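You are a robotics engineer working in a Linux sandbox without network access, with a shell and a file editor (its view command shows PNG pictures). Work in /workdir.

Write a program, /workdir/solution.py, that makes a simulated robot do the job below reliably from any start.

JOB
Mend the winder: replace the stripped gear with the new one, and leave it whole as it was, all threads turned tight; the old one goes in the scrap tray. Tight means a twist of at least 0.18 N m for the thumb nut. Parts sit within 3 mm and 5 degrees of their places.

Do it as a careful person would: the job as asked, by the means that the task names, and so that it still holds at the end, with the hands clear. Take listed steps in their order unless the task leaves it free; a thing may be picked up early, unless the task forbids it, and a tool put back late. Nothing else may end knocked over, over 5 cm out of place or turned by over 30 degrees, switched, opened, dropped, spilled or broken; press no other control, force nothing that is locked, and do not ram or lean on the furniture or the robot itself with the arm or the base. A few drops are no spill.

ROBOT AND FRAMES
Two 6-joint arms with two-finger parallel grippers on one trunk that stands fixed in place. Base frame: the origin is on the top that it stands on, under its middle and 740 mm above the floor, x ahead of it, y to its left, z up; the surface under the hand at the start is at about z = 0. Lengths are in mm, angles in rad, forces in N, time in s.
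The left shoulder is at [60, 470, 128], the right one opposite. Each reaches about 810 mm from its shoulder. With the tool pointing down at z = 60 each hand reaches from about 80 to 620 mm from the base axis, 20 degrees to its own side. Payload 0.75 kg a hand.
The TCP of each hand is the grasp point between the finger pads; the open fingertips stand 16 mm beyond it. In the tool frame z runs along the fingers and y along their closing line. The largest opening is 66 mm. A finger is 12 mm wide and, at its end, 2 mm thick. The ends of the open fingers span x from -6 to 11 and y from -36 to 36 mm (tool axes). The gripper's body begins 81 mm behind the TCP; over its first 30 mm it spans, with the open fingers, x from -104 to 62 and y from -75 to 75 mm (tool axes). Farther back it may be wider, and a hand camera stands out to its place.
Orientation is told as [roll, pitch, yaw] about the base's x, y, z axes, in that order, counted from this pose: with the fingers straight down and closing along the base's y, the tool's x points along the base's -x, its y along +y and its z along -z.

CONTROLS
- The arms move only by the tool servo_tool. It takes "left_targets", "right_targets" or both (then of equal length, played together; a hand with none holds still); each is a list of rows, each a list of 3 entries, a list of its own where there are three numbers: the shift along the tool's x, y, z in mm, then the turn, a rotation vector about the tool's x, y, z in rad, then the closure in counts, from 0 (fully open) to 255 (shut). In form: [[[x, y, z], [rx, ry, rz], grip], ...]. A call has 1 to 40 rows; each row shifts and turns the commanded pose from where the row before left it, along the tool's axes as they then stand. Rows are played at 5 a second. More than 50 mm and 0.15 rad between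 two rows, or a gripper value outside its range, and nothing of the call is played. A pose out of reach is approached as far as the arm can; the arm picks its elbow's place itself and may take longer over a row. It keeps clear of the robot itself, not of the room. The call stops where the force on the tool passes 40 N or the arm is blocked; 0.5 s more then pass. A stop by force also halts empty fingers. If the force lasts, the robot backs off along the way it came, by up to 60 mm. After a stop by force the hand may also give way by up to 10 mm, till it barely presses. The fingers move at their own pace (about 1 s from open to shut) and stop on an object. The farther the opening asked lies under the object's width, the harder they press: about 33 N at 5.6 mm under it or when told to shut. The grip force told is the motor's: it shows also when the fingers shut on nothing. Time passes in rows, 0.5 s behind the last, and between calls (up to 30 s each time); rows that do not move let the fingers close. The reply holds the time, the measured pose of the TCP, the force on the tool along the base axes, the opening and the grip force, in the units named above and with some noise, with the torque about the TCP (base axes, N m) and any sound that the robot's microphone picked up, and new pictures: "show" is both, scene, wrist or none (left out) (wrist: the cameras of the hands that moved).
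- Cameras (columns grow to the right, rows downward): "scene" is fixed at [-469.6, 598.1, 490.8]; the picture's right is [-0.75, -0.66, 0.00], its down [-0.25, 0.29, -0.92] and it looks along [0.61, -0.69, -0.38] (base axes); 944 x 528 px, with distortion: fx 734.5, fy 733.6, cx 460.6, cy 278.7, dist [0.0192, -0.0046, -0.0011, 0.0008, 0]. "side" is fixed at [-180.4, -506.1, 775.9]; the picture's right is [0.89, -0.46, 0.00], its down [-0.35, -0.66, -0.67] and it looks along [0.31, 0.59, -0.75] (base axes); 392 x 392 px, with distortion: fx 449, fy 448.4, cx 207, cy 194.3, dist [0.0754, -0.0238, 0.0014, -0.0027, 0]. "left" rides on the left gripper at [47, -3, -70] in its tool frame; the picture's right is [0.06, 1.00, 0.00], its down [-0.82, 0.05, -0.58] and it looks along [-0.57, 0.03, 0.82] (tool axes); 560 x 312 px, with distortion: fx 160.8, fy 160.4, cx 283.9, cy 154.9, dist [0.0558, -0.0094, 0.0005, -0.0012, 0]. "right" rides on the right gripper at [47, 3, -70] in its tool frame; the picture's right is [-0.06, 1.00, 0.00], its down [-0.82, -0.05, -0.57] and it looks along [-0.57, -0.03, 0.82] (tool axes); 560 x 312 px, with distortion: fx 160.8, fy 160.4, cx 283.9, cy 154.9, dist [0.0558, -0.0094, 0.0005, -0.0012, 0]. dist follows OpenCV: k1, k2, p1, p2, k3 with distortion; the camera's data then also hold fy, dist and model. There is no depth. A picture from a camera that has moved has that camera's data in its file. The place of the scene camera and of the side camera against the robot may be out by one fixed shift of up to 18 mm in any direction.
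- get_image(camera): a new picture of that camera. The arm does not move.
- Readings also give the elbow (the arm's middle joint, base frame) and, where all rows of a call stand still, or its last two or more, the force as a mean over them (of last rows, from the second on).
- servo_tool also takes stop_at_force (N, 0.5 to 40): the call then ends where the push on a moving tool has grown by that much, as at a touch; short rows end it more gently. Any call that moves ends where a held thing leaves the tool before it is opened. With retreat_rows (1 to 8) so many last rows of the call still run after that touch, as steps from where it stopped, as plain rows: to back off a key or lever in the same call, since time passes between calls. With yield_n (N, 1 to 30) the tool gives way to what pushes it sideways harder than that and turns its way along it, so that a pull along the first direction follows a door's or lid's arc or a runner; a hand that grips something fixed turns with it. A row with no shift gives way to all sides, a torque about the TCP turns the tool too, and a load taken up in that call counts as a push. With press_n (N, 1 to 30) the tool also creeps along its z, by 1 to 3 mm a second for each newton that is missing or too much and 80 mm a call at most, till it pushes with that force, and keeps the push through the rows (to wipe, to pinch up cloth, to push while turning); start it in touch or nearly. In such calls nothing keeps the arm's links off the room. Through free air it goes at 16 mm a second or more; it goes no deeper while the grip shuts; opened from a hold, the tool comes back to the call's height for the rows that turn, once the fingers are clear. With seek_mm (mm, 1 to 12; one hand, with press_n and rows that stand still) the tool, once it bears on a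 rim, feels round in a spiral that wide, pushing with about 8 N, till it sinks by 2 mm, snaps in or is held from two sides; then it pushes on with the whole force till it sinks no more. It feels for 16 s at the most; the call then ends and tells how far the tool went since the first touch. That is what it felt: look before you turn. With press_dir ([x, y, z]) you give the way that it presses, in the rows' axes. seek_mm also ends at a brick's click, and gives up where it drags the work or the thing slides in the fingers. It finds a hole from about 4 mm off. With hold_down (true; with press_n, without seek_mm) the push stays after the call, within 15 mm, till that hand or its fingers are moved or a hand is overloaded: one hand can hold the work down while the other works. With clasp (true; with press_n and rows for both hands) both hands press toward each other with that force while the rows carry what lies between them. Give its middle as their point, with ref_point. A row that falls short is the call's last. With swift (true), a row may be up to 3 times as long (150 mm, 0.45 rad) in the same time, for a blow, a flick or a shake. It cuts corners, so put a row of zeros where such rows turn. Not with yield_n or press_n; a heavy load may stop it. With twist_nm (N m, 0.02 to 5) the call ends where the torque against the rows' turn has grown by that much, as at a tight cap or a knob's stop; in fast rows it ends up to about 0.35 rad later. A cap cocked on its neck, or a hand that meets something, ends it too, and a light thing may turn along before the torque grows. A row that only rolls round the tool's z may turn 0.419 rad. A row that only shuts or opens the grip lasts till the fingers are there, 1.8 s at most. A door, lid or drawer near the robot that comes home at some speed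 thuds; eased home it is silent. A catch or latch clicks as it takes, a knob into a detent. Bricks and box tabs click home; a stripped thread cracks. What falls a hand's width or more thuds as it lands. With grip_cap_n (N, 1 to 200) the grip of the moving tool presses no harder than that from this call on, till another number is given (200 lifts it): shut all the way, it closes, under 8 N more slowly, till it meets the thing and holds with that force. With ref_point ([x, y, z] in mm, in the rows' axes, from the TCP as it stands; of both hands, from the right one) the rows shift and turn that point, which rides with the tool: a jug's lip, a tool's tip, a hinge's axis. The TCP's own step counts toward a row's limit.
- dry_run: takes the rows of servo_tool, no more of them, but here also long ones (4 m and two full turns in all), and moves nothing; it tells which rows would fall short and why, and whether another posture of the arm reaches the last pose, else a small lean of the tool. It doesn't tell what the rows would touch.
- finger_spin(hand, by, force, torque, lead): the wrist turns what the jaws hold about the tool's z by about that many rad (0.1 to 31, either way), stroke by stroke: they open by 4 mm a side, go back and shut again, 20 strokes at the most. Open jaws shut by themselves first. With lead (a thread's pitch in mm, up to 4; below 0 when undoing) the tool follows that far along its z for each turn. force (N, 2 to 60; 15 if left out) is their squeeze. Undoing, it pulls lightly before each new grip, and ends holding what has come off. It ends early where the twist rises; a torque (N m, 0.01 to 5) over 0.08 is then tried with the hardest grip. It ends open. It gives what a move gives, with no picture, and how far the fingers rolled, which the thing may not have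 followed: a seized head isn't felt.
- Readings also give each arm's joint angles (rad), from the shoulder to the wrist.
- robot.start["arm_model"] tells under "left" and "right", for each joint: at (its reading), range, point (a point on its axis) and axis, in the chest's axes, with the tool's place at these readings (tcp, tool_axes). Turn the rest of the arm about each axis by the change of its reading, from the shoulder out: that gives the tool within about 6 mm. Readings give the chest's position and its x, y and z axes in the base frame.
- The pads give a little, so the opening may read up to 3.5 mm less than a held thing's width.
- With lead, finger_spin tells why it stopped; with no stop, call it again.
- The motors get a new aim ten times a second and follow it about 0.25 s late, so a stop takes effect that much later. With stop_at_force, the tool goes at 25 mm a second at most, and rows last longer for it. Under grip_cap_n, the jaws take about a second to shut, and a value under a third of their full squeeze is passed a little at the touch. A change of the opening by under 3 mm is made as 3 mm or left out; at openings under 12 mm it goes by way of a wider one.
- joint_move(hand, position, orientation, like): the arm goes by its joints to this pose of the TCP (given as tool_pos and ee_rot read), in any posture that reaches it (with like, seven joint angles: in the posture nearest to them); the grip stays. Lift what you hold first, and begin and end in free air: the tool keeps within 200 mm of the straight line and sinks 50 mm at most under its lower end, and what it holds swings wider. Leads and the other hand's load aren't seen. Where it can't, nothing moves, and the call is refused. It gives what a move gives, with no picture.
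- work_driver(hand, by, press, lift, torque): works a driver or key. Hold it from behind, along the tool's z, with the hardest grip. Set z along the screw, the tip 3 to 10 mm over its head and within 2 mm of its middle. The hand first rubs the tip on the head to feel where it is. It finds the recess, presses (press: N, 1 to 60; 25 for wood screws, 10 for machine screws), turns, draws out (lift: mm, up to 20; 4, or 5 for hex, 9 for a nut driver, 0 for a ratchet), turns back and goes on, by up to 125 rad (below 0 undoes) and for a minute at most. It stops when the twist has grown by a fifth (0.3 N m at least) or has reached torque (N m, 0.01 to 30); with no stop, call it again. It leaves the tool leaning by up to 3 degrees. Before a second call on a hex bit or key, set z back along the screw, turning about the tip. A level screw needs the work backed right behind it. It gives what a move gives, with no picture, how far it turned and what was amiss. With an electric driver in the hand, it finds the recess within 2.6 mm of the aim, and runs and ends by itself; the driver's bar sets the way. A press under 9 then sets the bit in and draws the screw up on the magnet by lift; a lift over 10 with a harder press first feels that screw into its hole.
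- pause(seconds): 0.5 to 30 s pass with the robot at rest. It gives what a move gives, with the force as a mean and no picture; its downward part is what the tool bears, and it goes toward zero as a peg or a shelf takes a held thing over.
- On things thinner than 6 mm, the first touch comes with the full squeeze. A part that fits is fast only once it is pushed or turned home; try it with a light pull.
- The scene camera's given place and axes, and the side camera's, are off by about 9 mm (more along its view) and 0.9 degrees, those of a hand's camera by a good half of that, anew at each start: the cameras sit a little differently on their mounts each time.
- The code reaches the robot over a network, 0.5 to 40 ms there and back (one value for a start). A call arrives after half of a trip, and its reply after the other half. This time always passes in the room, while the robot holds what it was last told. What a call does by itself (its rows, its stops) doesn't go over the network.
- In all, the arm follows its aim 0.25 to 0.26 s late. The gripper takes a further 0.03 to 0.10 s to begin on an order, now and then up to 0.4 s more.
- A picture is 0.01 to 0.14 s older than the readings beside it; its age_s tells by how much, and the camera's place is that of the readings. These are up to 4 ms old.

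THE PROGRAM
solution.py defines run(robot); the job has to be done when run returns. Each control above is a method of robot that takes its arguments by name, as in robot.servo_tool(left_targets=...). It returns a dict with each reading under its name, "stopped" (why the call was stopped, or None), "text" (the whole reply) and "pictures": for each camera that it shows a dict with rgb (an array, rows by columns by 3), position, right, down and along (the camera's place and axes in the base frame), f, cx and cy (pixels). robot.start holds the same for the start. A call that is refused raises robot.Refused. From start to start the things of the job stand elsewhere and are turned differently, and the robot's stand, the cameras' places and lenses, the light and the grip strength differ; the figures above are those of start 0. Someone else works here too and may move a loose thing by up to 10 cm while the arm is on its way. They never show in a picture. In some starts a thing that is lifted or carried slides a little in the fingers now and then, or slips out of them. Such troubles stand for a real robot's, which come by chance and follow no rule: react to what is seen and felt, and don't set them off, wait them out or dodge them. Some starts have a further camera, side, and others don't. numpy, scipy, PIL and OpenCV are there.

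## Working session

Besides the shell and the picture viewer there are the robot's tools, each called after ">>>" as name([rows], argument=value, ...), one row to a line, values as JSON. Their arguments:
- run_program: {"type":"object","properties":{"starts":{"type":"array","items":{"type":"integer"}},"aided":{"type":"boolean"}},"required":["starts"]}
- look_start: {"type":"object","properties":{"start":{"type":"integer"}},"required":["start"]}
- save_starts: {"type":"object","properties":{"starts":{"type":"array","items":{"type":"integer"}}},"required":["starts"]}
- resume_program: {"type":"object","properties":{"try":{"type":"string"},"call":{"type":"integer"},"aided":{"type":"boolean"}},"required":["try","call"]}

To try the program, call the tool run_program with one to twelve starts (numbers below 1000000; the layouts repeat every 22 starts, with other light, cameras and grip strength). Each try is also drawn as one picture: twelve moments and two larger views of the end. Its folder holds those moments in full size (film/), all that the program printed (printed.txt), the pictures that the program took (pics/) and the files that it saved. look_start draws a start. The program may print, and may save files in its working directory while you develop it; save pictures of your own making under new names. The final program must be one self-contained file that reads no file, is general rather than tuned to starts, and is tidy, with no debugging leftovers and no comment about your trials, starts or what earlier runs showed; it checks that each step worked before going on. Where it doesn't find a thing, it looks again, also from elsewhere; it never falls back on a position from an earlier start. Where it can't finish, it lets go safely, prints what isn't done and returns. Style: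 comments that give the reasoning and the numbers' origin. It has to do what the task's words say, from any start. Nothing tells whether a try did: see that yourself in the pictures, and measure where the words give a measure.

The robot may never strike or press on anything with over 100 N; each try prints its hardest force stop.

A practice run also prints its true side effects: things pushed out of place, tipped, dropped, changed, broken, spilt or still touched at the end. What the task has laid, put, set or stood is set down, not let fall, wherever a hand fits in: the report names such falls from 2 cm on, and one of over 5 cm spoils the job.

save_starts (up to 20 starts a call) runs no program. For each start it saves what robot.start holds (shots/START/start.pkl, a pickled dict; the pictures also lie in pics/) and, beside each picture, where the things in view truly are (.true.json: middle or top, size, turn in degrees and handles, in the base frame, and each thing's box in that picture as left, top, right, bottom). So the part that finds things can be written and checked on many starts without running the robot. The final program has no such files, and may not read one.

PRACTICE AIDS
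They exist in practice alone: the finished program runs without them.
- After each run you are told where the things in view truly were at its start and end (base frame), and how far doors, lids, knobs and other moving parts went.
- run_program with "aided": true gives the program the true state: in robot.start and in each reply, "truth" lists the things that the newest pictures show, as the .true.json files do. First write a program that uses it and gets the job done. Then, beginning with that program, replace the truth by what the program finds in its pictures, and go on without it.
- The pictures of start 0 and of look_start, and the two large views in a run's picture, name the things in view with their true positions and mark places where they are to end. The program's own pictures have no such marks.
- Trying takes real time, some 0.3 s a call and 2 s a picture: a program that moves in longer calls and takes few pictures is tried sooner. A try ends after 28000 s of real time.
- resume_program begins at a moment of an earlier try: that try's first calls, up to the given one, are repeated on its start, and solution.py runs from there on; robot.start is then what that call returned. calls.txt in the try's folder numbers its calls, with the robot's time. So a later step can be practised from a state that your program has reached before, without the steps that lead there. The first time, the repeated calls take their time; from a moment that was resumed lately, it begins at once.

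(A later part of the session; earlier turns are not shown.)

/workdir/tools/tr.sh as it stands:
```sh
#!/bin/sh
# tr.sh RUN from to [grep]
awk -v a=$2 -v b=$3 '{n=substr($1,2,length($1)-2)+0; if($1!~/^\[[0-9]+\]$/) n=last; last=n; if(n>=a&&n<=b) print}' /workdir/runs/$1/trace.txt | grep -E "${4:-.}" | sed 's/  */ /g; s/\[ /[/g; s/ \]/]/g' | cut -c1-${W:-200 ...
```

```bash
cd /workdir && for r in runs/02[01]_*; do echo $r $(grep "mount" $r/trace.txt | grep -v cpu | cut -c5-60 | tr '\n' ' '); done; W=170 tools/tr.sh 021_start3 0 11; W=170 tools/tr.sh 021_start4 0 44 "fix|track|find|grasp"
```

```text
runs/020_start0 mount [ 50.01 -4.38 -72.16] 1.00 mount [ 58.74 2.69 -76.54] 0.98 ] > stopped in row 23 (left hand): the torque grew by
runs/020_start10 mount [ 49.78 -4.57 -71.85] 0.98 mount [ 49.4 4.52 -64.92] 1.00
runs/020_start13 mount [ 45.71 -2.72 -69.12] 0.93 mount [ 43.17 4.38 -65.36] 1.00 ] > stopped in row 23 (left hand): the torque grew by
runs/020_start5 mount [ 53.75 -8.44 -70.8 ] 0.97 mount [ 38.39 2.36 -67.4 ] 0.93 ] > stopped in row 22 (left hand): the torque grew by
runs/021_start1 mount [ 43.15 -2.54 -70.45] 1.00 mount [ 53.47 5.06 -68.57] 0.76
runs/021_start11 mount [ 51.79 -12.37 -81.69] 1.00 mount [ 45.11 2.07 -69.52] 0.97 ] > stopped in row 25 (left hand): the torque grew by
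runs/021_start12 mount [ 52.98 -4.95 -78.92] 0.91 mount [ 49. 5.49 -73.37] 1.00 ] > stopped in row 21 (left hand): the torque grew by
runs/021_start14 mount [ 46.63 -4.3 -69.8 ] 0.97 mount [ 49.68 0.86 -74.8 ] 1.00 ] > stopped in row 26 (left hand): the torque grew by
runs/021_start16 mount [ 45.9 1.28 -60.05] 1.00 mount [ 43.5 1.72 -70.26] 1.00 ] > stopped in row 28 (left hand): the torque grew by
runs/021_start2 mount [ 44.44 -2.63 -67.86] 1.00 mount [ 48.68 0.06 -52.02] 0.88 ] > stopped in row 22 (left hand): the torque grew by
runs/021_start3 mount [ 40.31 -5.63 -66.53] 1.00 mount [ 41.78 4.92 -51.87] 0.90
runs/021_start4 mount [ 40.24 -1.98 -68.83] 0.97 mount [ 51.03 2.84 -71.12] 0.98
runs/021_start6 mount [ 53.33 -2.48 -73.27] 0.97 mount [ 57.09 1.21 -75.24] 0.98 ] > stopped in row 23 (left hand): the torque grew by
runs/021_start7 mount [ 47.73 1.04 -70.58] 1.00 mount [ 45.85 0.16 -66.13] 0.98
runs/021_start8 mount [ 46.62 -6.4 -79.16] 0.95 mount [ 47.28 2.36 -66.81] 0.98 ] > stopped in row 24 (left hand): the torque grew by
runs/021_start9 mount [ 48.23 -0.89 -73.88] 1.00 mount [ 45.37 4.6 -69.42] 1.00 ] > stopped in row 26 (left hand): the torque grew by
[0] mount [40.31 -5.63 -66.53] 1.00
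[0] mount [41.78 4.92 -51.87] 0.90
[0] ===== finding the winder and the parts t=0
[1] sync hand [300.7 -469.9 326.2] yaw 0.00 w 66.0 F [-0.1 0. 4.7] Tz 0.02
[2] move 1 miss [-0.3 0.1 -1.7] hand [299.7 -470. 318.3] yaw -0.00 w 66.0 F [10.8 0.4 9.] Tz -0.04
[3] sync hand [306.5 382.5 289.1] yaw -0.00 w 66.0 F [-0.5 -1.4 2.3] Tz 0.05
[4] move 1 miss [0.3 -1.3 -5.2] hand [160.3 98.7 314.8] yaw 0.00 w 66.0 F [-3.5 15.7 -13.6] Tz -0.04
[4] find winder [('0.83', [228.0, 93.0, 0.0], 0), ('0.82', [227.0, 93.0, 0.0], 0), ('0.80', [226.0, 96.0, 0.0], 0), ('0.51', [228.0, 119.0, 0.0], 0)]
[4] find winder [('0.83', [-0.0, -0.0, 0.0], 0), ('0.81', [-1.0, 3.0, 0.0], 0), ('0.80', [-2.0, 2.0, 0.0], 0), ('0.51', [-1.0, 30.0, 0.0], 0)]
[4] fix l True 0.84/803 hand [-71.8 1.3 316.9] yaw 0.01 moved [-4. -3.7 2.1] 1.1deg
[4] find leaflet [('0.59', [95.0, 142.0, 0.0], 62), ('0.59', [93.0, 142.0, 0.0], 62), ('0.59', [94.0, 142.0, 0.0], 62), ('0.59', [95.0, 142.0, 0.0], 62)]
[4] track leaflet True 0.80/345 0.80/345 0.80/345 0.80/345 [89.3 140.5 1.3] yaw 1.5 tilt 61.8 | TRUE [187. 144. 133.] yaw 2 tilt 0 z [0.0, 265.0]
[4] find scrap tray [('0.95', [-4.0, 290.0, 0.0], 0), ('0.95', [-4.0, 290.0, 0.0], 0), ('0.95', [-4.0, 290.0, 0.0], 0), ('0.95', [-4.0, 290.0, 0.0], 0)]
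[4] track scrap tray True 0.88/134 0.88/134 0.89/134 0.88/134 [-1.1 291.5 0.8] yaw -0.4 tilt 1.6 | TRUE [-5. 290. 11.] yaw 0 tilt 0 z [0.0, 22.0]
[4] find new gear [('0.76', [-106.0, -276.0, 0.0], 0), ('0.31', [563.0, -215.0, 0.0], 0)]
[4] track new gear True 0.82/166 [-105.7 -272.4 -0.2] yaw -0.8 tilt 0.3 | TRUE [-105. -273. 11.] yaw 161 tilt 0 z [0.0, 22.0]
[5] move 1 miss [0.3 -0.8 -7.6] hand [-20.5 8.4 242.4] yaw 0.01 w 66.0 F [3.4 -9. 6.8] Tz 0.06
[5] fix l True 0.84/781 hand [-20.3 7.6 241.9] yaw 0.01 moved [0.1 -0.8 -0.5] 0.1deg
[6] move 1 miss [0.6 1.1 -1.4] hand [-10.9 -1.5 198.6] yaw 0.81 w 66.0 F [0.7 -2.6 5.] Tz -0.04
[6] fix l True 0.86/648 hand [-11.1 -1.7 198.5] yaw 0.81 moved [-0.2 -0.3 -0.1] 0.1deg
[7] move 1 miss [0.5 -0.2 -4.] hand [-11.2 21.1 196.] yaw -0.79 w 66.0 F [6. -15.1 4.4] Tz 0.04
[7] fix l True 0.85/627 hand [-11.2 20.3 195.5] yaw -0.78 moved [0. -0.8 -0.5] 0.2deg
[8] move 1 miss [-3.3 0. 3.6] hand [69.2 364.6 323.6] yaw -0.02 w 66.0 F [-9.1 0. -11.4] Tz 0.02
[9] move 1 miss [0.5 0.2 -6.1] hand [-50.8 -85.1 243.9] yaw -0.02 w 66.0 F [-5.2 -24. -12.] Tz 0.04
[9] find winder [('0.76', [4.0, 6.0, 0.0], 0), ('0.75', [6.0, 7.0, 0.0], 0), ('0.75', [6.0, 8.0, 0.0], 0), ('0.74', [7.0, 7.0, 0.0], 0)]
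[9] fix r True 0.84/761 hand [-64.3 -93. 264.2] yaw -0.07 moved [-13.5 -7.9 20.3] 2.9deg
[10] move 1 miss [0.4 1.6 -2.8] hand [-29.7 -57.8 197.2] yaw 0.78 w 66.0 F [-4. -12.5 -2.8] Tz -0.03
[10] fix r True 0.53/687 hand [-27.6 -58.9 193.6] yaw 0.78 moved [2.1 -1.1 -3.6] 0.5deg
[11] move 1 miss [-2.1 0.2 -1.2] hand [-37.8 -54.3 198.8] yaw -0.82 w 66.0 F [-6.8 -25.4 -9.3] Tz 0.00
[11] fix r True 0.78/513 hand [-37.6 -51.4 200.] yaw -0.81 moved [0.2 3. 1.2] 0.2deg
[11] ===== bringing the new gear within reach t=34
[0] ===== finding the winder and the parts t=0
[4] find winder [('0.84', [216.0, 223.0, 0.0], 0), ('0.84', [216.0, 221.0, 0.0], 0), ('0.84', [217.0, 223.0, 0.0], 0), ('0.34', [217.0, 287.0, 0.0], 0)]
[4] find winder [('0.84', [-1.0, -0.0, 0.0], 0), ('0.83', [-2.0, -0.0, 0.0], 0), ('0.81', [3.0, 1.0, 0.0], 0), ('0.52', [2.0, 15.0, 0.0], 0)]
[4] fix l True 0.77/801 hand [-80.4 -108.9 317.] yaw -0.09 moved [-14.1 8. 0.6] 3.2deg
[4] find leaflet [('0.54', [112.0, -18.0, 0.0], 62), ('0.54', [113.0, -17.0, 0.0], 62), ('0.53', [113.0, -18.0, 0.0], 62), ('0.51', [119.0, -17.0, 0.0], 62)]
[4] track leaflet True 0.79/348 0.79/348 0.79/348 0.80/348 [117.4 -17.3 -0.5] yaw -4.2 tilt 62.0 | TRUE [214. -23. 133.] yaw -4 tilt 0 z [0.0, 265.0]
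[4] find scrap tray [('0.95', [-5.0, 295.0, 0.0], 0), ('0.95', [-5.0, 295.0, 0.0], 0), ('0.95', [-5.0, 294.0, 0.0], 0), ('0.95', [-5.0, 294.0, 0.0], 0)]
[4] track scrap tray True 0.84/174 0.84/174 0.87/174 0.87/174 [-4.8 293.9 0.1] yaw -0.4 tilt 1.2 
[4] find new gear [('0.41', [540.0, -450.0, 0.0], 0)]
[4] track new gear False None | TRUE [52. -278. 11.] yaw 48 tilt 0 z [0.0, 22.0]
[5] fix l False 0.38/781 hand [-19.1 12.1 248.3] yaw -0.08 moved [0. -0. 0.] 0.0deg
[5] find new gear []
[5] track new gear False None | TRUE [52. -278. 11.] yaw 48 tilt 0 z [0.0, 22.0]
[6] fix l False 0.34/623 hand [-11.5 -1. 198.2] yaw 0.73 moved [0. 0. 0.] 0.0deg
[6] find new gear [('0.40', [517.0, 516.0, 0.0], 0)]
[6] track new gear False None | TRUE [52. -278. 11.] yaw 48 tilt 0 z [0.0, 22.0]
[7] fix l False 0.31/622 hand [-11.4 23.2 199.6] yaw -0.87 moved [0. -0. 0.] 0.0deg
[7] find new gear [('0.76', [64.0, -289.0, 0.0], 0), ('0.43', [160.0, -751.0, 0.0], 0), ('0.34', [350.0, -569.0, 0.0], 0), ('0.32', [70.0, -127.0, 0.0], 0)]
[7] track new gear True 0.73/159 [62.5 -284.3 -1.] yaw -3.9 tilt 0.5 | TRUE [52. -278. 11.] yaw 48 tilt 0 z [0.0, 22.0]
[9] find winder [('0.86', [19.0, -16.0, 0.0], 0), ('0.85', [17.0, -16.0, 0.0], 0), ('0.85', [18.0, -13.0, 0.0], 0), ('0.85', [19.0, -16.0, 0.0], 0)]
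[9] fix r True 0.85/773 hand [-86.4 -199.4 240.5] yaw 1.22 moved [1. 15.9 -2.4] 7.4deg
[10] fix r True 0.89/476 hand [-55.5 -174.6 197.8] yaw 1.90 moved [-0.5 -1.4 -0.2] 0.1deg
[11] fix r True 0.78/280 hand [-79.2 -164.8 198.3] yaw 0.30 moved [-0.5 -0.3 -0.4] 0.1deg
[12] fix r True 0.75/26 hand [65.6 -281.1 76.4] yaw -0.06 moved [2.7 2.9 0.4] 0.1deg
[12] find new gear [('0.80', [52.0, -277.0, 0.0], 0), ('0.36', [572.0, -485.0, 0.0], 0)]
[12] track new gear True 0.39/169 0.98/169 [52.4 -277.2 -0.8] yaw -6.4 tilt 0.1 | TRUE [52. -278. 11.] yaw 48 tilt 0 z [0.0, 22.0]
[13] fix r True 0.69/30 hand [52.9 -279.3 76.4] yaw -0.12 moved [0.1 -0. -0.5] 0.0deg
[13] track new gear True 0.95/169 [52.2 -277.4 -0.9] yaw -6.5 tilt 0.3 | TRUE [52. -278. 11.] yaw 48 tilt 0 z [0.0, 22.0]
[14] fix r False 0.00/0 hand [54.1 -277.8 50.2] yaw -0.11 moved [-0. 0. 0.] 0.0deg
[14] track new gear True 0.95/162 [52. -277.1 -0.5] yaw -6.4 tilt 0.3 | TRUE [52. -278. 11.] yaw 48 tilt 0 z [0.0, 22.0]
[19] fix r False 0.00/0 hand [54.7 -277.9 28.7] yaw -0.11 moved [-0. 0. 0.] 0.0deg
[19] track new gear True 0.90/145 [52. -277.2 -0.9] yaw -6.5 tilt 0.2 | TRUE [52. -278. 11.] yaw 48 tilt 0 z [0.0, 22.0]
[22] fix r False 0.00/0 hand [53.3 -278.8 37.4] yaw -0.11 moved [-0. 0. 0.] 0.0deg
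[22] grasp new gear 0.89 in hand [1.3 -0.1 27.9] lean [0.2 0.1] w 20.6 load [51.6 -279.1 9.5] yaw -6.1 tilt 0.9 | TRUE [51. -280. 21.] yaw 48 tilt 1 z [10.0, 32.0]
[23] fix r True 0.79/68 hand [-119. -135.1 42.1] yaw -0.01 moved [-0.1 -0.5 0.4] 0.1deg
[23] grasp new gear 0.85 in hand [1.3 -0.1 28.] lean [0.3 0.1] w 20.6 load [-120.4 -135.6 14.1] yaw -0.3 tilt 0.7 | TRUE [-120. -134. 26.] yaw 54 tilt 1 z [14.0, 37.0]
[32] fix r True 1.00/66 hand [-119.4 -127.5 74.] yaw -0.02 moved [-0.2 1. -0.2] 0.1deg
[32] track new gear True 0.91/169 [-120.4 -128. 0.6] yaw -0.0 tilt 0.3 | TRUE [-119. -128. 11.] yaw 54 tilt 0 z [0.0, 22.0]
[34] fix l False 0.44/642 hand [3.5 -47.2 183.3] yaw 0.00 moved [0. -0. 0.] 0.0deg
[35] fix l False 0.27/588 hand [2.5 -45. 144.6] yaw -0.00 moved [0. -0. 0.] 0.0deg
[36] fix l False 0.22/524 hand [1.9 -42.6 127.8] yaw -0.00 moved [0. -0. 0.] 0.0deg
[41] fix l False 0.49/426 hand [0.2 -49.5 154.3] yaw -0.00 moved [0. -0. 0.] 0.0deg
[41] grasp yarn cone 0.81 in hand [-4.7 0.4 69.7] lean [-0.2 -0.5] w 29.8 load [4.7 -50.6 84.7] yaw 0.1 tilt 0.8 | TRUE [0. -43. 125.] yaw -2 tilt 1 z [84.0, 166.0]
[42] fix l True 0.58/35 hand [9.5 -189.5 89.3] yaw 0.62 moved [-1.8 -0.9 2.2] 0.1deg
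[42] grasp yarn cone 0.82 in hand [-4.8 0.4 69.8] lean [-0.2 -0.4] w 29.8 load [13.8 -186.4 19.5] yaw 36.0 tilt 0.3 | TRUE [22. -176. 57.] yaw 34 tilt 0 z [17.0, 98.0]
```

```bash
cd /workdir && cat src/d_vision.py
```

```text
# ---------------------------------------------------------------- pictures

GOOD_MATCH, SURE_MATCH = 0.5, 0.72  # shares of an outline that lie on edges; chance gives about a quarter


class Shot:
    """One picture with its lens. `camera` is the camera's pose in the world."""

    def __init__(self, picture):
        self.image = picture["rgb"].astype(np.float32)
        self.size = np.array(self.image.shape[1::-1])
        self.focal = np.array([picture["f"], picture.get("fy", picture["f"])], float)
        self.centre = np.array([picture["cx"], picture["cy"]], float)
        self.dist = np.array(picture.get("dist", np.zeros(5)), float)
        axes = np.stack([picture["right"], picture["down"], picture["along"]], 1)
        self.told = pose(picture["position"], Rotation.from_matrix(axes).as_matrix())
        self.camera = self.told

    def project(self, points):
        """Pixels of points in the camera's frame; far outside for those out of view."""
        z = points[..., 2]
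        x, y = points[..., 0] / np.maximum(z, 1e-3), points[..., 1] / np.maximum(z, 1e-3)
        r = np.minimum(x * x + y * y, 5.0)
        k1, k2, p1, p2, k3 = self.dist
        g = 1 + r * (k1 + r * (k2 + r * k3))
        bent = np.stack([x * g + 2 * p1 * x * y + p2 * (r + 2 * x * x),
                         y * g + p1 * (r + 2 * y * y) + 2 * p2 * x * y], -1)
        return np.where((z > 5)[..., None], np.clip(bent * self.focal + self.centre, -1e4, 1e4), -1e4)

    def pixels(self, points):
        return self.project(apply(inverse(self.camera), points))

    def rays(self):
        """The direction in the world of each pixel's line of sight."""
        uv = np.stack(np.meshgrid(*map(np.arange, self.size)), -1).astype(float)
        flat = cv2.undistortPoints(((uv - self.centre) / self.focal).reshape(-1, 1, 2), np.eye(3), self.dist)
        return unit(np.dstack([flat.reshape(uv.shape), np.ones(uv.shape[:2])])) @ self.camera[:3, :3].T

    def on_plane(self, rays, height):
        """Where lines of sight come down to this height."""
        eye = self.camera[:3, 3]
        return eye + rays * ((height - eye[2]) / np.minimum(rays[..., 2:], -1e-3))

    def inside(self, uv, border=3):
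        return ((uv > border) & (uv < self.size - 1 - border)).all(-1)

    def shows(self, points, blockers):
        return self.inside(self.pixels(points)) & ~hidden(self.camera, points, blockers, 0)

    def sample(self, uv, layer=None):
        layer = self.image if layer is None else layer
        uv = np.asarray(uv, np.float32)
        flat = uv.reshape(-1, 2)
        flat = np.vstack([flat, np.zeros((-len(flat) % 512 + 512, 2), np.float32)]).reshape(-1, 512, 2)
        values = cv2.remap(layer, flat, None, cv2.INTER_LINEAR, borderMode=cv2.BORDER_REPLICATE)
        return values.reshape((-1,) + layer.shape[2:])[:uv.size // 2].reshape(uv.shape[:-1] + layer.shape[2:])

    def normals(self, seen_from, points, tangents):
        """Pixels of edge points and the directions across the edges there."""
        uv = self.project(apply(seen_from, points))
        along = unit(self.project(apply(seen_from, points + 0.1 * tangents)) - uv)
        return uv, np.c_[-along[:, 1], along[:, 0]]

    def find_edges(self, uv, across, reach):
        """Offset and strength of the best colour step within `reach` pixels of each point."""
        s = np.arange(-reach - 1, reach + 1.01, 0.25)
        line = uv[:, None] + s[None, :, None] * across[:, None]
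        along = np.c_[-across[:, 1], across[:, 0]][:, None]
        profile = sum(self.sample(line + k * along) for k in (-0.8, 0, 0.8)) / 3
        step = np.linalg.norm(profile[:, 5:] - profile[:, :-5], axis=2)
        s = (s[5:] + s[:-5]) / 2
        peak = (step[:, 1:-1] >= step[:, :-2]) & (step[:, 1:-1] > step[:, 2:])
        merit = np.sqrt(step[:, 1:-1]) * peak * np.exp(-0.5 * (s[1:-1] / reach) ** 2)
        i, k = merit.argmax(1) + 1, np.arange(len(uv))
        a, b, c = step[k, i - 1], step[k, i], step[k, i + 1]
        offset = s[i] + 0.25 * np.clip(0.5 * (a - c) / np.minimum(a - 2 * b + c, -1e-6), -1, 1)
        return offset, b * (merit.max(1) > 0)


def outline(shot, bodies, blockers):
    """The edges of the bodies that show in the shot: world points, tangents, weights."""
    points, tangents, faces = [np.zeros((0, 3))], [np.zeros((0, 3))], [[]]
    for solids, where in bodies:
        eye = apply(inverse(where), shot.camera[:3, 3])
        for solid in solids:
            for p, t, f in solid.edges(eye):
                points.append(apply(where, p))
                tangents.append(t @ where[:3, :3].T)
                faces.append(f)
    points, tangents, faces = np.vstack(points), np.vstack(tangents), np.concatenate(faces)
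    keep = shot.inside(shot.pixels(points))
    keep[keep] = ~(hidden(shot.camera, points[keep], bodies, -0.1)
                   | hidden(shot.camera, points[keep], blockers, 1.5))
    # A crease between two faces of one colour is fainter than a silhouette.
    return points[keep], tangents[keep], np.where(faces[keep] == 1, 1.0, 0.3)


class Fit:
    """A pose found in a picture, its covariance, and the share of the outline that matched."""

    def __init__(self, where, covariance, match, count):
        self.pose, self.covariance, self.match, self.count = where, covariance, match, count


def align(shot, edges_at, start, prior, covariance, reaches):
    """Move a pose until its outline lies on the picture's edges.

    edges_at(pose) gives the outline in the world. The pose is held near `prior`
    by `covariance`, which is told in the pose's own axes.
    """
    where, stiffness = start, np.linalg.inv(covariance)
    information, to_camera = stiffness, inverse(shot.camera)
    match, count = 0.0, 0
    for reach in reaches:
        points, tangents, weights = edges_at(where)
        if len(points) < 20:
            return Fit(prior, covariance, 0.0, 0)
        uv, across = shot.normals(to_camera, points, tangents)
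        offset, strength = shot.find_edges(uv, across, reach)
        goal, local = uv + offset[:, None] * across, apply(inverse(where), points)
        trust = weights * np.clip((strength - 4) / 20, 0, 1)  # grain makes steps of about 4 grey levels
        for _ in range(3):
            def miss(m):
                return ((shot.project(apply(to_camera @ m, local)) - goal) * across).sum(1)
            r = miss(where)
            slope = np.stack([(miss(where @ twist(d)) - r) / d.sum()
                              for d in np.diag([1e-2] * 3 + [1e-4] * 3)], 1)
            # Neighbouring points err alike, so each counts as good to only 0.6 pixel.
            w = trust / (1 + (r / (0.4 * reach)) ** 2) ** 2 / 0.6 ** 2
            information = stiffness + slope.T @ (slope * w[:, None])
            pull = slope.T @ (w * r) + stiffness @ untwist(inverse(prior) @ where)
            where = where @ twist(-np.linalg.solve(information, pull))
        count = len(points)
        match = (weights * (strength > 6) * (np.abs(miss(where)) < 0.8)).sum() / weights.sum()
    return Fit(where, np.linalg.inv(information), match, count)


def align_thing(shot, thing, start, freedom, blockers):
    """Align a thing's outline. `freedom` lists the shifts and turns by which it may well be off.

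    Edges draw the outline only over a few pixels, so a poor match is tried again from these.
    """
    def fit_from(where):
        return align(shot, lambda m: outline(shot, [(thing.solids, m)], blockers),
                     where, where, freedom.T @ freedom, (4, 2.5, 1.5, 1.5))

    steps = [sign * step for step in freedom for sign in (-1.2, 1.2)
             if np.linalg.norm(apply(twist(step), thing.cloud) - thing.cloud, axis=1).max() > 2]
    best = fit_from(start)
    for _ in range(3):
        if best.match > SURE_MATCH:
            break
        fit, start = max(((fit_from(start @ twist(step)), start @ twist(step)) for step in steps),
                         key=lambda pair: pair[0].match)
        if fit.match > best.match + 0.06:  # among many tries, one is a little better by chance
            best = fit
        elif best.match > GOOD_MATCH:
            break
    return best
```

```bash
cd /workdir; ls; wc -l src/*; cat src/0_head.py src/a_math.py src/b_shapes.py src/c_parts.py
```

```text
__pycache__
pics
runs
shots
solution.py
src
start0
tools
    9 src/0_head.py
  103 src/a_math.py
  195 src/b_shapes.py
  180 src/c_parts.py
  159 src/d_vision.py
  337 src/e_arm.py
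  129 src/f_look.py
  134 src/g_scene.py
  124 src/h_plan.py
  269 src/i_job.py
  276 src/j_steps.py
 1915 total
"""Replace the stripped gear of a yarn winder.

Cone, crank, thumb nut and cover come off and are laid aside, the old gear goes
into the scrap tray, and the new gear and the other parts go on in reverse order.

The arms are soft and their readings are off by degrees, so the hand cameras do
the measuring: each picture is matched against a model of the winder, which tells
where the hand truly is, and then against the part that is wanted or held.
"""
import itertools
from functools import partial

import cv2
import numpy as np
from scipy.spatial.transform import Rotation

# ---------------------------------------------------------------- poses

DOWN = np.diag([-1.0, 1.0, -1.0])  # tool axes with the fingers straight down at yaw 0


def rotation(vector):
    return cv2.Rodrigues(np.array(vector, float))[0]


def rotvec(matrix):
    return Rotation.from_matrix(matrix).as_rotvec()


def pose(position=(0, 0, 0), axes=None):
    m = np.eye(4)
    m[:3, 3] = position
    if axes is not None:
        m[:3, :3] = axes
    return m


def inverse(m):
    return pose(-m[:3, :3].T @ m[:3, 3], m[:3, :3].T)


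def apply(m, points):
    return np.asarray(points, float) @ m[:3, :3].T + m[:3, 3]


def twist(x):
    """The pose for a shift x[:3] and a turn x[3:]."""
    return pose(x[:3], rotation(x[3:]))


def untwist(m):
    return np.r_[m[:3, 3], rotvec(m[:3, :3])]


def upright(x, y, z, yaw=0.0):
    return pose((x, y, z), rotation((0, 0, yaw)))


def hand_at(x, y, z, yaw=0.0):
    return upright(x, y, z, yaw) @ pose(axes=DOWN)


def raised(m, dz):
    return pose((0, 0, dz)) @ m


def yaw_of(m):
    """Heading of a pose's y axis, which is the closing line of a hand."""
    return np.arctan2(-m[0, 1], m[1, 1])


def tilt_of(m):
    return np.arccos(np.clip(m[2, 2], -1, 1))


def wrap(angle, period=2 * np.pi):
    return (angle + period / 2) % period - period / 2


def spread(*deviations):
    """A covariance from standard deviations."""
    return np.diag(np.hstack(deviations).astype(float) ** 2)


def carried(changes, m):
    """From small shifts and turns of a pose (rows, in its own axes), those of pose @ m."""
    return np.c_[changes[:, :3] + np.cross(changes[:, 3:], m[:3, 3]), changes[:, 3:]] @ np.kron(np.eye(2), m[:3, :3])


def unit(v):
    return v / (np.linalg.norm(v, axis=-1, keepdims=True) + 1e-12)


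def ramp(value, low, high):
    return np.clip((value - low) / (high - low), 0, 1)


def apart(a, b):
    """Distance between two poses as seen from above."""
    return np.hypot(*(a[:2, 3] - b[:2, 3]))


def alike(a, b, shift, turn):
    change = untwist(inverse(a) @ b)
    return np.linalg.norm(change[:3]) < shift and np.linalg.norm(change[3:]) < turn


def backed(hand, distance):
    """A hand's pose drawn back along its fingers."""
    return hand @ pose((0, 0, -distance))


# ---------------------------------------------------------------- solids
# A solid tells which of its edges can be seen from an eye point (as points,
# tangents and the number of faces seen there), which lines of sight it blocks,
# and how far points are from it. Its cloud is a set of points on its surface.

SPACING = 14  # of a cloud; close enough that no rod fits through with the clearance kept


def _ray_ends(eye, points):
    """Lines of sight, and the share of each that ends just short of its point."""
    d = points - eye
    d = np.where(np.abs(d) < 1e-9, 1e-9, d)
    return d, 1 - 0.8 / np.linalg.norm(d, axis=1)


def _outside(excess):
    """Signed distance, from how far a point lies beyond each pair of faces."""
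    return np.linalg.norm(np.maximum(excess, 0), axis=-1) + np.minimum(excess.max(-1), 0)


def _spaced(low, high):
    return np.linspace(low, high, int((high - low) / SPACING) + 2)


class Hull:
    """The convex solid normals . p <= offsets. It only ever blocks the view."""

    colour = None

    def __init__(self, normals, offsets):
        scale = np.linalg.norm(normals, axis=1)
        self.normals = np.array(normals) / scale[:, None]
        self.offsets = np.array(offsets) / scale

    def edges(self, eye):
        return []

    def blocks(self, eye, points, margin):
        d, end = _ray_ends(eye, points)
        slope = d @ self.normals.T
        slope = np.where(np.abs(slope) < 1e-9, 1e-9, slope)
        t = (self.offsets + margin - self.normals @ eye) / slope
        enter = np.where(slope < 0, t, 0).max(1)
        return enter < np.minimum(np.where(slope > 0, t, 1).min(1), end)


class Box(Hull):
    def __init__(self, x, y, z, colour=None):
        self.lo, self.hi = np.array([x, y, z], float).T
        self.colour, self.top = colour, self.hi[2]
        super().__init__(np.vstack([np.eye(3), -np.eye(3)]), np.r_[self.hi, -self.lo])

    def edges(self, eye):
        found = []
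        for a in range(3):
            b, c = (a + 1) % 3, (a + 2) % 3
            n = int(np.clip((self.hi[a] - self.lo[a]) / 4, 1, 40))
            for sb, sc in ((0, 0), (0, 1), (1, 0), (1, 1)):
                p = np.zeros((n, 3))
                p[:, a] = np.linspace(self.lo[a], self.hi[a], n + 2)[1:-1]
                p[:, b], p[:, c] = (self.lo, self.hi)[sb][b], (self.lo, self.hi)[sc][c]
                faces = sum((eye[k] - p[0, k]) * (2 * s - 1) > 0 for k, s in ((b, sb), (c, sc)))
                if faces:
                    found.append((p, np.tile(np.eye(3)[a], (n, 1)), np.full(n, faces)))
        return found

    def moved(self, shift):
        return Box(*np.c_[self.lo + shift, self.hi + shift], self.colour)

    def distance(self, points):
        return _outside(np.maximum(self.lo - points, points - self.hi))

    def cloud(self):
        grid = np.stack(np.meshgrid(*map(_spaced, self.lo, self.hi)), -1).reshape(-1, 3)
        return grid[self.distance(grid) > -0.01]


class Round:
    """A cylinder or cone along z, of radius r[0] at z[0] and r[1] at z[1]."""

    def __init__(self, r, z, colour=None, at=(0, 0), rims=(True, True), sides=True):
        self.r, self.z = np.broadcast_to(np.array(r, float), 2), np.array(z, float)
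        self.centre = np.array([at[0], at[1], 0.0])
        self.colour, self.top, self.rims, self.sides = colour, z[1], rims, sides
        self.flare = (self.r[1] - self.r[0]) / (self.z[1] - self.z[0])

    def edges(self, eye):
        found = []
        for r, z, sign, drawn in zip(self.r, self.z, (-1, 1), self.rims):
            if drawn:
                out, along = ring(int(np.clip(3 * r, 14, 48)))
                p = self.centre + r * out + [0, 0, z]
                faces = (((eye - p) * (out - [0, 0, self.flare])).sum(1) > 0) + int((eye[2] - z) * sign > 0)
                found.append((p[faces > 0], along[faces > 0], faces[faces > 0]))
        e = eye - self.centre
        cos = (self.r[0] + self.flare * (e[2] - self.z[0])) / (np.hypot(e[0], e[1]) + 1e-9)
        n = int(np.clip((self.z[1] - self.z[0]) / 3, 0, 14))
        if self.sides and abs(cos) < 0.9 and n:
            for sign in (-1, 1):
                a = np.arctan2(e[1], e[0]) + sign * np.arccos(cos)
                ends = self.centre + np.c_[self.r * np.cos(a), self.r * np.sin(a), self.z]
                p = np.linspace(ends[0], ends[1], n + 2)[1:-1]
                found.append((p, np.tile(unit(ends[1] - ends[0]), (n, 1)), np.ones(n)))
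        return found

    def blocks(self, eye, points, margin):
        d, end = _ray_ends(eye, points)
        t = (self.z[:, None] + [[-margin], [margin]] - eye[2]) / d[:, 2]
        t0, t1 = np.maximum(t.min(0), 0), np.minimum(t.max(0), end)
        e = (eye - self.centre)[:2]
        r0, dr = self.r[0] + margin + self.flare * (eye[2] - self.z[0]), self.flare * d[:, 2]
        a, b, c = (d[:, :2] ** 2).sum(1) - dr ** 2, d[:, :2] @ e - r0 * dr, e @ e - r0 ** 2
        t = np.array([t0, t1, np.clip(-b / np.where(np.abs(a) < 1e-9, 1e-9, a), t0, t1)])
        return (t0 < t1) & ((a * t * t + 2 * b * t + c).min(0) < 0)

    def moved(self, shift):
        return Round(self.r, self.z + shift[2], self.colour, self.centre[:2] + shift[:2])

    def distance(self, points):
        p = points - self.centre
        radial = np.hypot(p[..., 0], p[..., 1]) - np.interp(p[..., 2], self.z, self.r)
        return _outside(np.stack([radial, np.abs(p[..., 2] - self.z.mean()) - np.ptp(self.z) / 2], -1))

    def cloud(self):
        return np.vstack([self.centre + np.interp(z, self.z, self.r) * ring(12)[0] + [0, 0, z]
                          for z in _spaced(*self.z)])


class Teeth(Round):
    """The disc of a gear with 20 teeth of module 2.5, and a gap on its x axis."""

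    PITCH = 2 * np.pi / 20

    def __init__(self, z, colour):
        super().__init__(24.5, z, colour)  # about half of the ring of teeth is filled

    def edges(self, eye):
        z = self.z[int(eye[2] > self.z.mean())]
        out, along = ring(40)
        points, tangents = [22 * out[::2]], [along[::2]]
        for side in (-1, 1):
            for r, half_width, taper in ((23.8, 2.15, 0.15), (26, 1.5, 0.4)):
                points.append(r * out[1::2] + side * half_width * along[1::2])
                tangents.append(unit(out[1::2] - side * taper * along[1::2]))
        return [(np.vstack(points) + [0, 0, z], np.vstack(tangents), np.ones(100))]


class Mouth(Round):
    """The rim of a hole in a face that looks up."""

    def __init__(self, r, z, at=(0, 0)):
        super().__init__(r, (z - 0.1, z), at=at, rims=(False, True), sides=False)

    def edges(self, eye):
        return [(p, t, np.ones(len(p))) for p, t, _ in super().edges(eye) if eye[2] > self.z[1]]


class Bore(Mouth):
    """The mouth of a hollow shaft. From straight above, the bright pin inside is the clearer edge."""

    def edges(self, eye):
        out, along = ring(16)
        pin = 3 * out + [0, 0, PIN_TOP]
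        pin += (eye - self.centre - pin) * (self.top - PIN_TOP) / max(eye[2] - PIN_TOP, 1)  # as it shows in the mouth
        seen = np.hypot(pin[:, 0], pin[:, 1]) < self.r[1] - 0.3
        return [(self.centre + pin[seen], along[seen], np.ones(seen.sum()))] if seen.any() else super().edges(eye)


def ring(n):
    """Outward and tangent directions at n points round the z axis."""
    a = np.arange(n) * 2 * np.pi / n
    return np.c_[np.cos(a), np.sin(a), 0 * a], np.c_[-np.sin(a), np.cos(a), 0 * a]


def hidden(camera, points, bodies, margin):
    """Which points lie behind one of the bodies, each given as (solids, pose)."""
    mask = np.zeros(len(points), bool)
    for solids, where in bodies:
        back = inverse(where)
        eye, local = apply(back, camera[:3, 3]), apply(back, points)
        for solid in solids:
            mask |= solid.blocks(eye, local, margin)
    return mask


def clearance(points, bodies):
    """The distance from each point to the nearest of the bodies."""
    nearest = np.full(points.shape[:-1], np.inf)
    for solids, where in bodies:
        local = apply(inverse(where), points)
        for solid in solids:
            nearest = np.minimum(nearest, solid.distance(local))
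    return nearest


# ---------------------------------------------------------------- the things
# Sizes are in mm, measured in the hand camera's pictures. The world frame stands
# on the table under the winder's stud, with y towards the crank.

DRIVE_AT, SPINDLE_AT, GUIDE_AT = (0, 60), (0, -45), (28.5, -108)
PLATE_TOP, PIN_TOP, STUD_TOP, DRIVE_TOP, SPINDLE_TOP = 16, 58, 68, 76, 70
TRAY_FLOOR = 4
THREAD_PITCH = 1.25


class Thing:
    """Something on the table. `pose` is None while its place is not known.

    `solids` is what the camera sees, `bulk` what the hand must keep away from.
    The first solid has the colour by which the thing is looked for. `rests` are
    the ways it can lie on a level floor, and it looks alike after a turn by `period`.
    """

    def __init__(self, name, solids, bulk=None, period=2 * np.pi):
        self.name, self.solids, self.period = name, solids, period
        self.bulk = bulk or [solid for solid in solids if solid.colour]
        self.colour = solids[0].colour
        self.cloud = np.vstack([solid.cloud() for solid in solids if solid.colour])
        self.middle = np.vstack([solid.cloud() for solid in solids if solid.colour == self.colour]).mean(0)
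        self.radius = np.linalg.norm(self.cloud - self.middle, axis=1).max()
        self.rests = [np.eye(4)]
        self.pose = self.last_seen = None
        self.landmark = False  # whether it is known well enough to tell where a camera is

    def lying(self, turn):
        """Its pose on the floor when turned by this rotation vector."""
        axes = rotation(turn)
        return pose((0, 0, -(self.cloud @ axes.T)[:, 2].min()), axes)

    def turned_like(self, where, other):
        """The pose that looks just like `where` and is turned most nearly like `other`."""
        turn = yaw_of(inverse(where) @ other)
        return where @ upright(0, 0, 0, turn - (wrap(turn, self.period) if self.period else 0))


class Part(Thing):
    """A part of the winder. Its frame lies at its foot, on the axis by which it is fitted.

    Its foot is free of the shafts above the height `free`, and its bore meets them at
    `entry`. It is gripped where it is `width` thick, the fingertips `tips` above its foot.
    """

    def __init__(self, name, solids, home, free, width, tips, period=2 * np.pi):
        super().__init__(name, solids, period=period)
        self.home, self.width, self.tips = home, width, tips
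        self.free = self.entry = free
        self.opening, self.offset = width + 16, 2  # the middle of the pads is 2 mm off the TCP
        self.hub_top = max(solid.top for solid in solids if isinstance(solid, Round) and not solid.centre.any())
        self.grip_yaws = np.radians(np.arange(-180, 180, 15))
        self.loyalty = np.inf if period > Teeth.PITCH else 0  # how much merit it is worth to keep its turn
        self.snapped = False  # whether it has been heard to snap home since it was last lifted

    def grips(self):
        """Poses of the hand in the part's frame."""
        return [hand_at(0, 0, self.tips + 16, yaw) @ pose((-self.offset, 0, 0)) for yaw in self.grip_yaws]

    def on_shaft(self, where):
        return apart(where, self.home) < 4 and where[2, 3] < self.entry + 2 and tilt_of(where) < 0.2


def make_frame():
    """The winder without its loose parts: plate, shafts, stud and yarn guide."""
    plate = Box((-57.5, 57.5), (-124.5, 124.5), (0, 14.5), "wood")  # its outline lies under a chamfer
    axles = [Round(6.85, (27, DRIVE_TOP), at=DRIVE_AT, rims=(False, True)),
             Round(6.85, (27, SPINDLE_TOP), at=SPINDLE_AT, rims=(False, True)),
             Round(4, (27, PIN_TOP), rims=(False, False)), Round(3, (PIN_TOP, STUD_TOP), rims=(False, True))]
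    bores = [Bore(4, DRIVE_TOP, DRIVE_AT), Bore(4, SPINDLE_TOP, SPINDLE_AT)]
    gears = [Round(36, (PLATE_TOP, 27), at=DRIVE_AT), Round(21, (PLATE_TOP, 27), at=SPINDLE_AT)]
    guide = Round(8, (PLATE_TOP, 142), at=GUIDE_AT)  # as thick as the eye on its top
    board = Box((-57.5, 57.5), (-124.5, 124.5), (0, PLATE_TOP))
    return Thing("winder", [plate] + axles + bores, [board, guide] + axles + gears)


def make_cone():
    solids = [Round((18, 15.2), (15.3, 77.4), "white", rims=(True, False)), Round((15.2, 13.1), (77.4, 81.1), "white"),
              Round(27.1, (12.3, 15.3), "white"), Round(13.3, (0, 12.3), "white")]
    cone = Part("yarn cone", solids, upright(*SPINDLE_AT, 58), SPINDLE_TOP, 31.5, 54, period=0)
    cone.opening, cone.loyalty = 52, 8
    return cone


def make_crank():
    knob = partial(Round, colour="wood", at=(0, 45))
    solids = [Round(11.8, (0, 19.1), "black"), Box((-6.6, 6.6), (9.8, 51), (13.3, 19.1), "black"),
              knob((5, 8.45), (19.1, 23.5), rims=(True, False)), knob((8.45, 9.5), (23.5, 42)),
              knob((9.5, 6), (42, 47.5), rims=(False, True))]
    crank = Part("crank", solids, upright(*DRIVE_AT, 64), DRIVE_TOP, 23.8, 4.5)
    crank.grip_yaws = np.radians([-105, -90, -75, 75, 90, 105])  # across its arm
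    crank.rests = [crank.lying((-0.3, 0, 0))]  # it cannot stand on its hub, but leans on its arm
    return crank


def make_nut():
    solids = [Round(13.1, (0, 11.8), "yellow"), Mouth(4.1, 11.8)]
    nut = Part("thumb nut", solids, upright(0, 0, 58.4), STUD_TOP, 26.4, 3.5, period=0)
    nut.opening, nut.offset = 40, 0  # it has to lie on the axis of the wrist
    return nut


def make_cover():
    solids = [Box((-43.95, 43.95), (-74, 104), (0, 27.2), "teal"), Round(13.3, (27.2, 42.1), "teal"),
              Mouth(4.2, 42.1), Mouth(8.3, 27.2, DRIVE_AT), Mouth(8.3, 27.2, SPINDLE_AT)]
    cover = Part("cover", solids, upright(0, 0, 16.3), DRIVE_TOP, 26.6, 30.5)
    cover.entry = DRIVE_TOP - 23  # it is hollow up to its lid
    return cover


def make_gear(name, colour):
    solids = [Teeth((0, 9), colour), Round(11, (9, 21.5), colour), Mouth(4.2, 21.5)]
    return Part(name, solids, upright(0, 0, 18), STUD_TOP, 22, 12.5, period=Teeth.PITCH)


def make_tray():
    walls = [Box((s * 48.5 - 1.5, s * 48.5 + 1.5), (-60, 60), (0, 22)) for s in (-1, 1)]
    walls += [Box((-50, 50), (s * 58.5 - 1.5, s * 58.5 + 1.5), (0, 22)) for s in (-1, 1)]
    floor = Box((-50, 50), (-60, 60), (0, TRAY_FLOOR))
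    return Thing("scrap tray", [Box((-49, 49), (-59, 59), (0, 22), "red")], walls + [floor], np.pi)


def make_leaflet():
    """An A3 sheet on a stand, known by its picture of the winder. Its x runs up the sheet."""
    solids = [Box((24, 76), (-145, -40), (0.1, 0.2), "teal"), Box((16, 85), (-175, -27), (0, 0.1), "wood"),
              Box((0, 297), (-210, 210), (-2, 0))]
    leaflet = Thing("leaflet", solids, [Box((0, 297), (-210, 210), (-110, 0))])
    leaflet.rests = [pose(axes=rotation((0, -np.radians(62), 0)))]
    return leaflet


def robot_bodies(base):
    """The trunk with its leaning pole, and the arms' feet with the margin that the robot keeps from them."""
    feet = [Round(55, (0, 50)), Round(45, (50, 120))]
    for y in (-470, 470):
        feet += [Round(105, (0, 20), at=(60, y)), Round(95, (20, 250), at=(60, y))]
    pole = pose((0, 0, 100), rotation((0, -0.38, 0)))
    return [(feet, base), ([Round(25, (0, 500))], base @ pole)]


def finger_solids(width):
    """The fingers and their knuckles in the tool frame, at this opening."""
    solids = []
    for s in (-1, 1):
        inner, far = ([0, -s, -0.1], -width / 2 - 1.6), ([-1, 0, 0.363], 6.7)
        finger = [inner, far, ([0, s, 0.44], width / 2 + 8.9), ([1, 0, 0.197], 12.2), ([0, 0, 1], 16)]
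        knuckle = [inner, far, ([1, 0, 0], 16), ([0, 0, 1], -18)]
        solids += [Hull(*zip(*finger)), Hull(*zip(*knuckle))]
    return solids


def finger_edges(width):
    """The fingers' edges as the hand camera sees them: points and tangents in the tool frame."""
    points, tangents = [], []
    for s in (-1, 1):
        half = s * width / 2
        for tip, way, lengths in (((9, half + 1.87 * s, 16), (0.197, 0.44 * s, -1), np.linspace(2, 34, 12)),
                                  ((-0.9, half, 16), (-0.363, 0.1 * s, -1), np.linspace(2, 50, 14)),
                                  ((0, half, 16), (1, 0, 0), np.linspace(1, 6, 3))):
            points.append(tip + np.outer(lengths, way))
            tangents.append(np.tile(way, (len(lengths), 1)))
    return np.vstack(points), np.vstack(tangents)


def finger_cloud(width):
    """Points on the fingers in the tool frame. They widen from the tip as in finger_edges."""
    points = []
    for up in (0, 6, 14, 24, 36, 50, 65, 81):
        inner, outer = width / 2 + 0.1 * up, width / 2 + min(2 + 0.44 * up, 33)
        for x in np.linspace(min(-6, -0.9 - 0.363 * up), 9 + 0.197 * up, 2 + up // 20):
            points += [(x, s * y, 16 - up) for s in (-1, 1) for y in (inner, outer)]
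    return np.array(points)


# Within the bounds that the robot's description gives, the gripper is a cross: the rail of
# the fingers and a camera on either side of it. The wrist stands above them.
HAND_CLOUD = np.vstack([Box((-30, 30), (-75, 75), (-116, -81)).cloud(), Box((30, 64), (-16, 16), (-104, -64)).cloud(),
                        Box((-104, -30), (-28, 28), (-160, -105)).cloud(), Round(48, (-230, -125)).cloud()])
```

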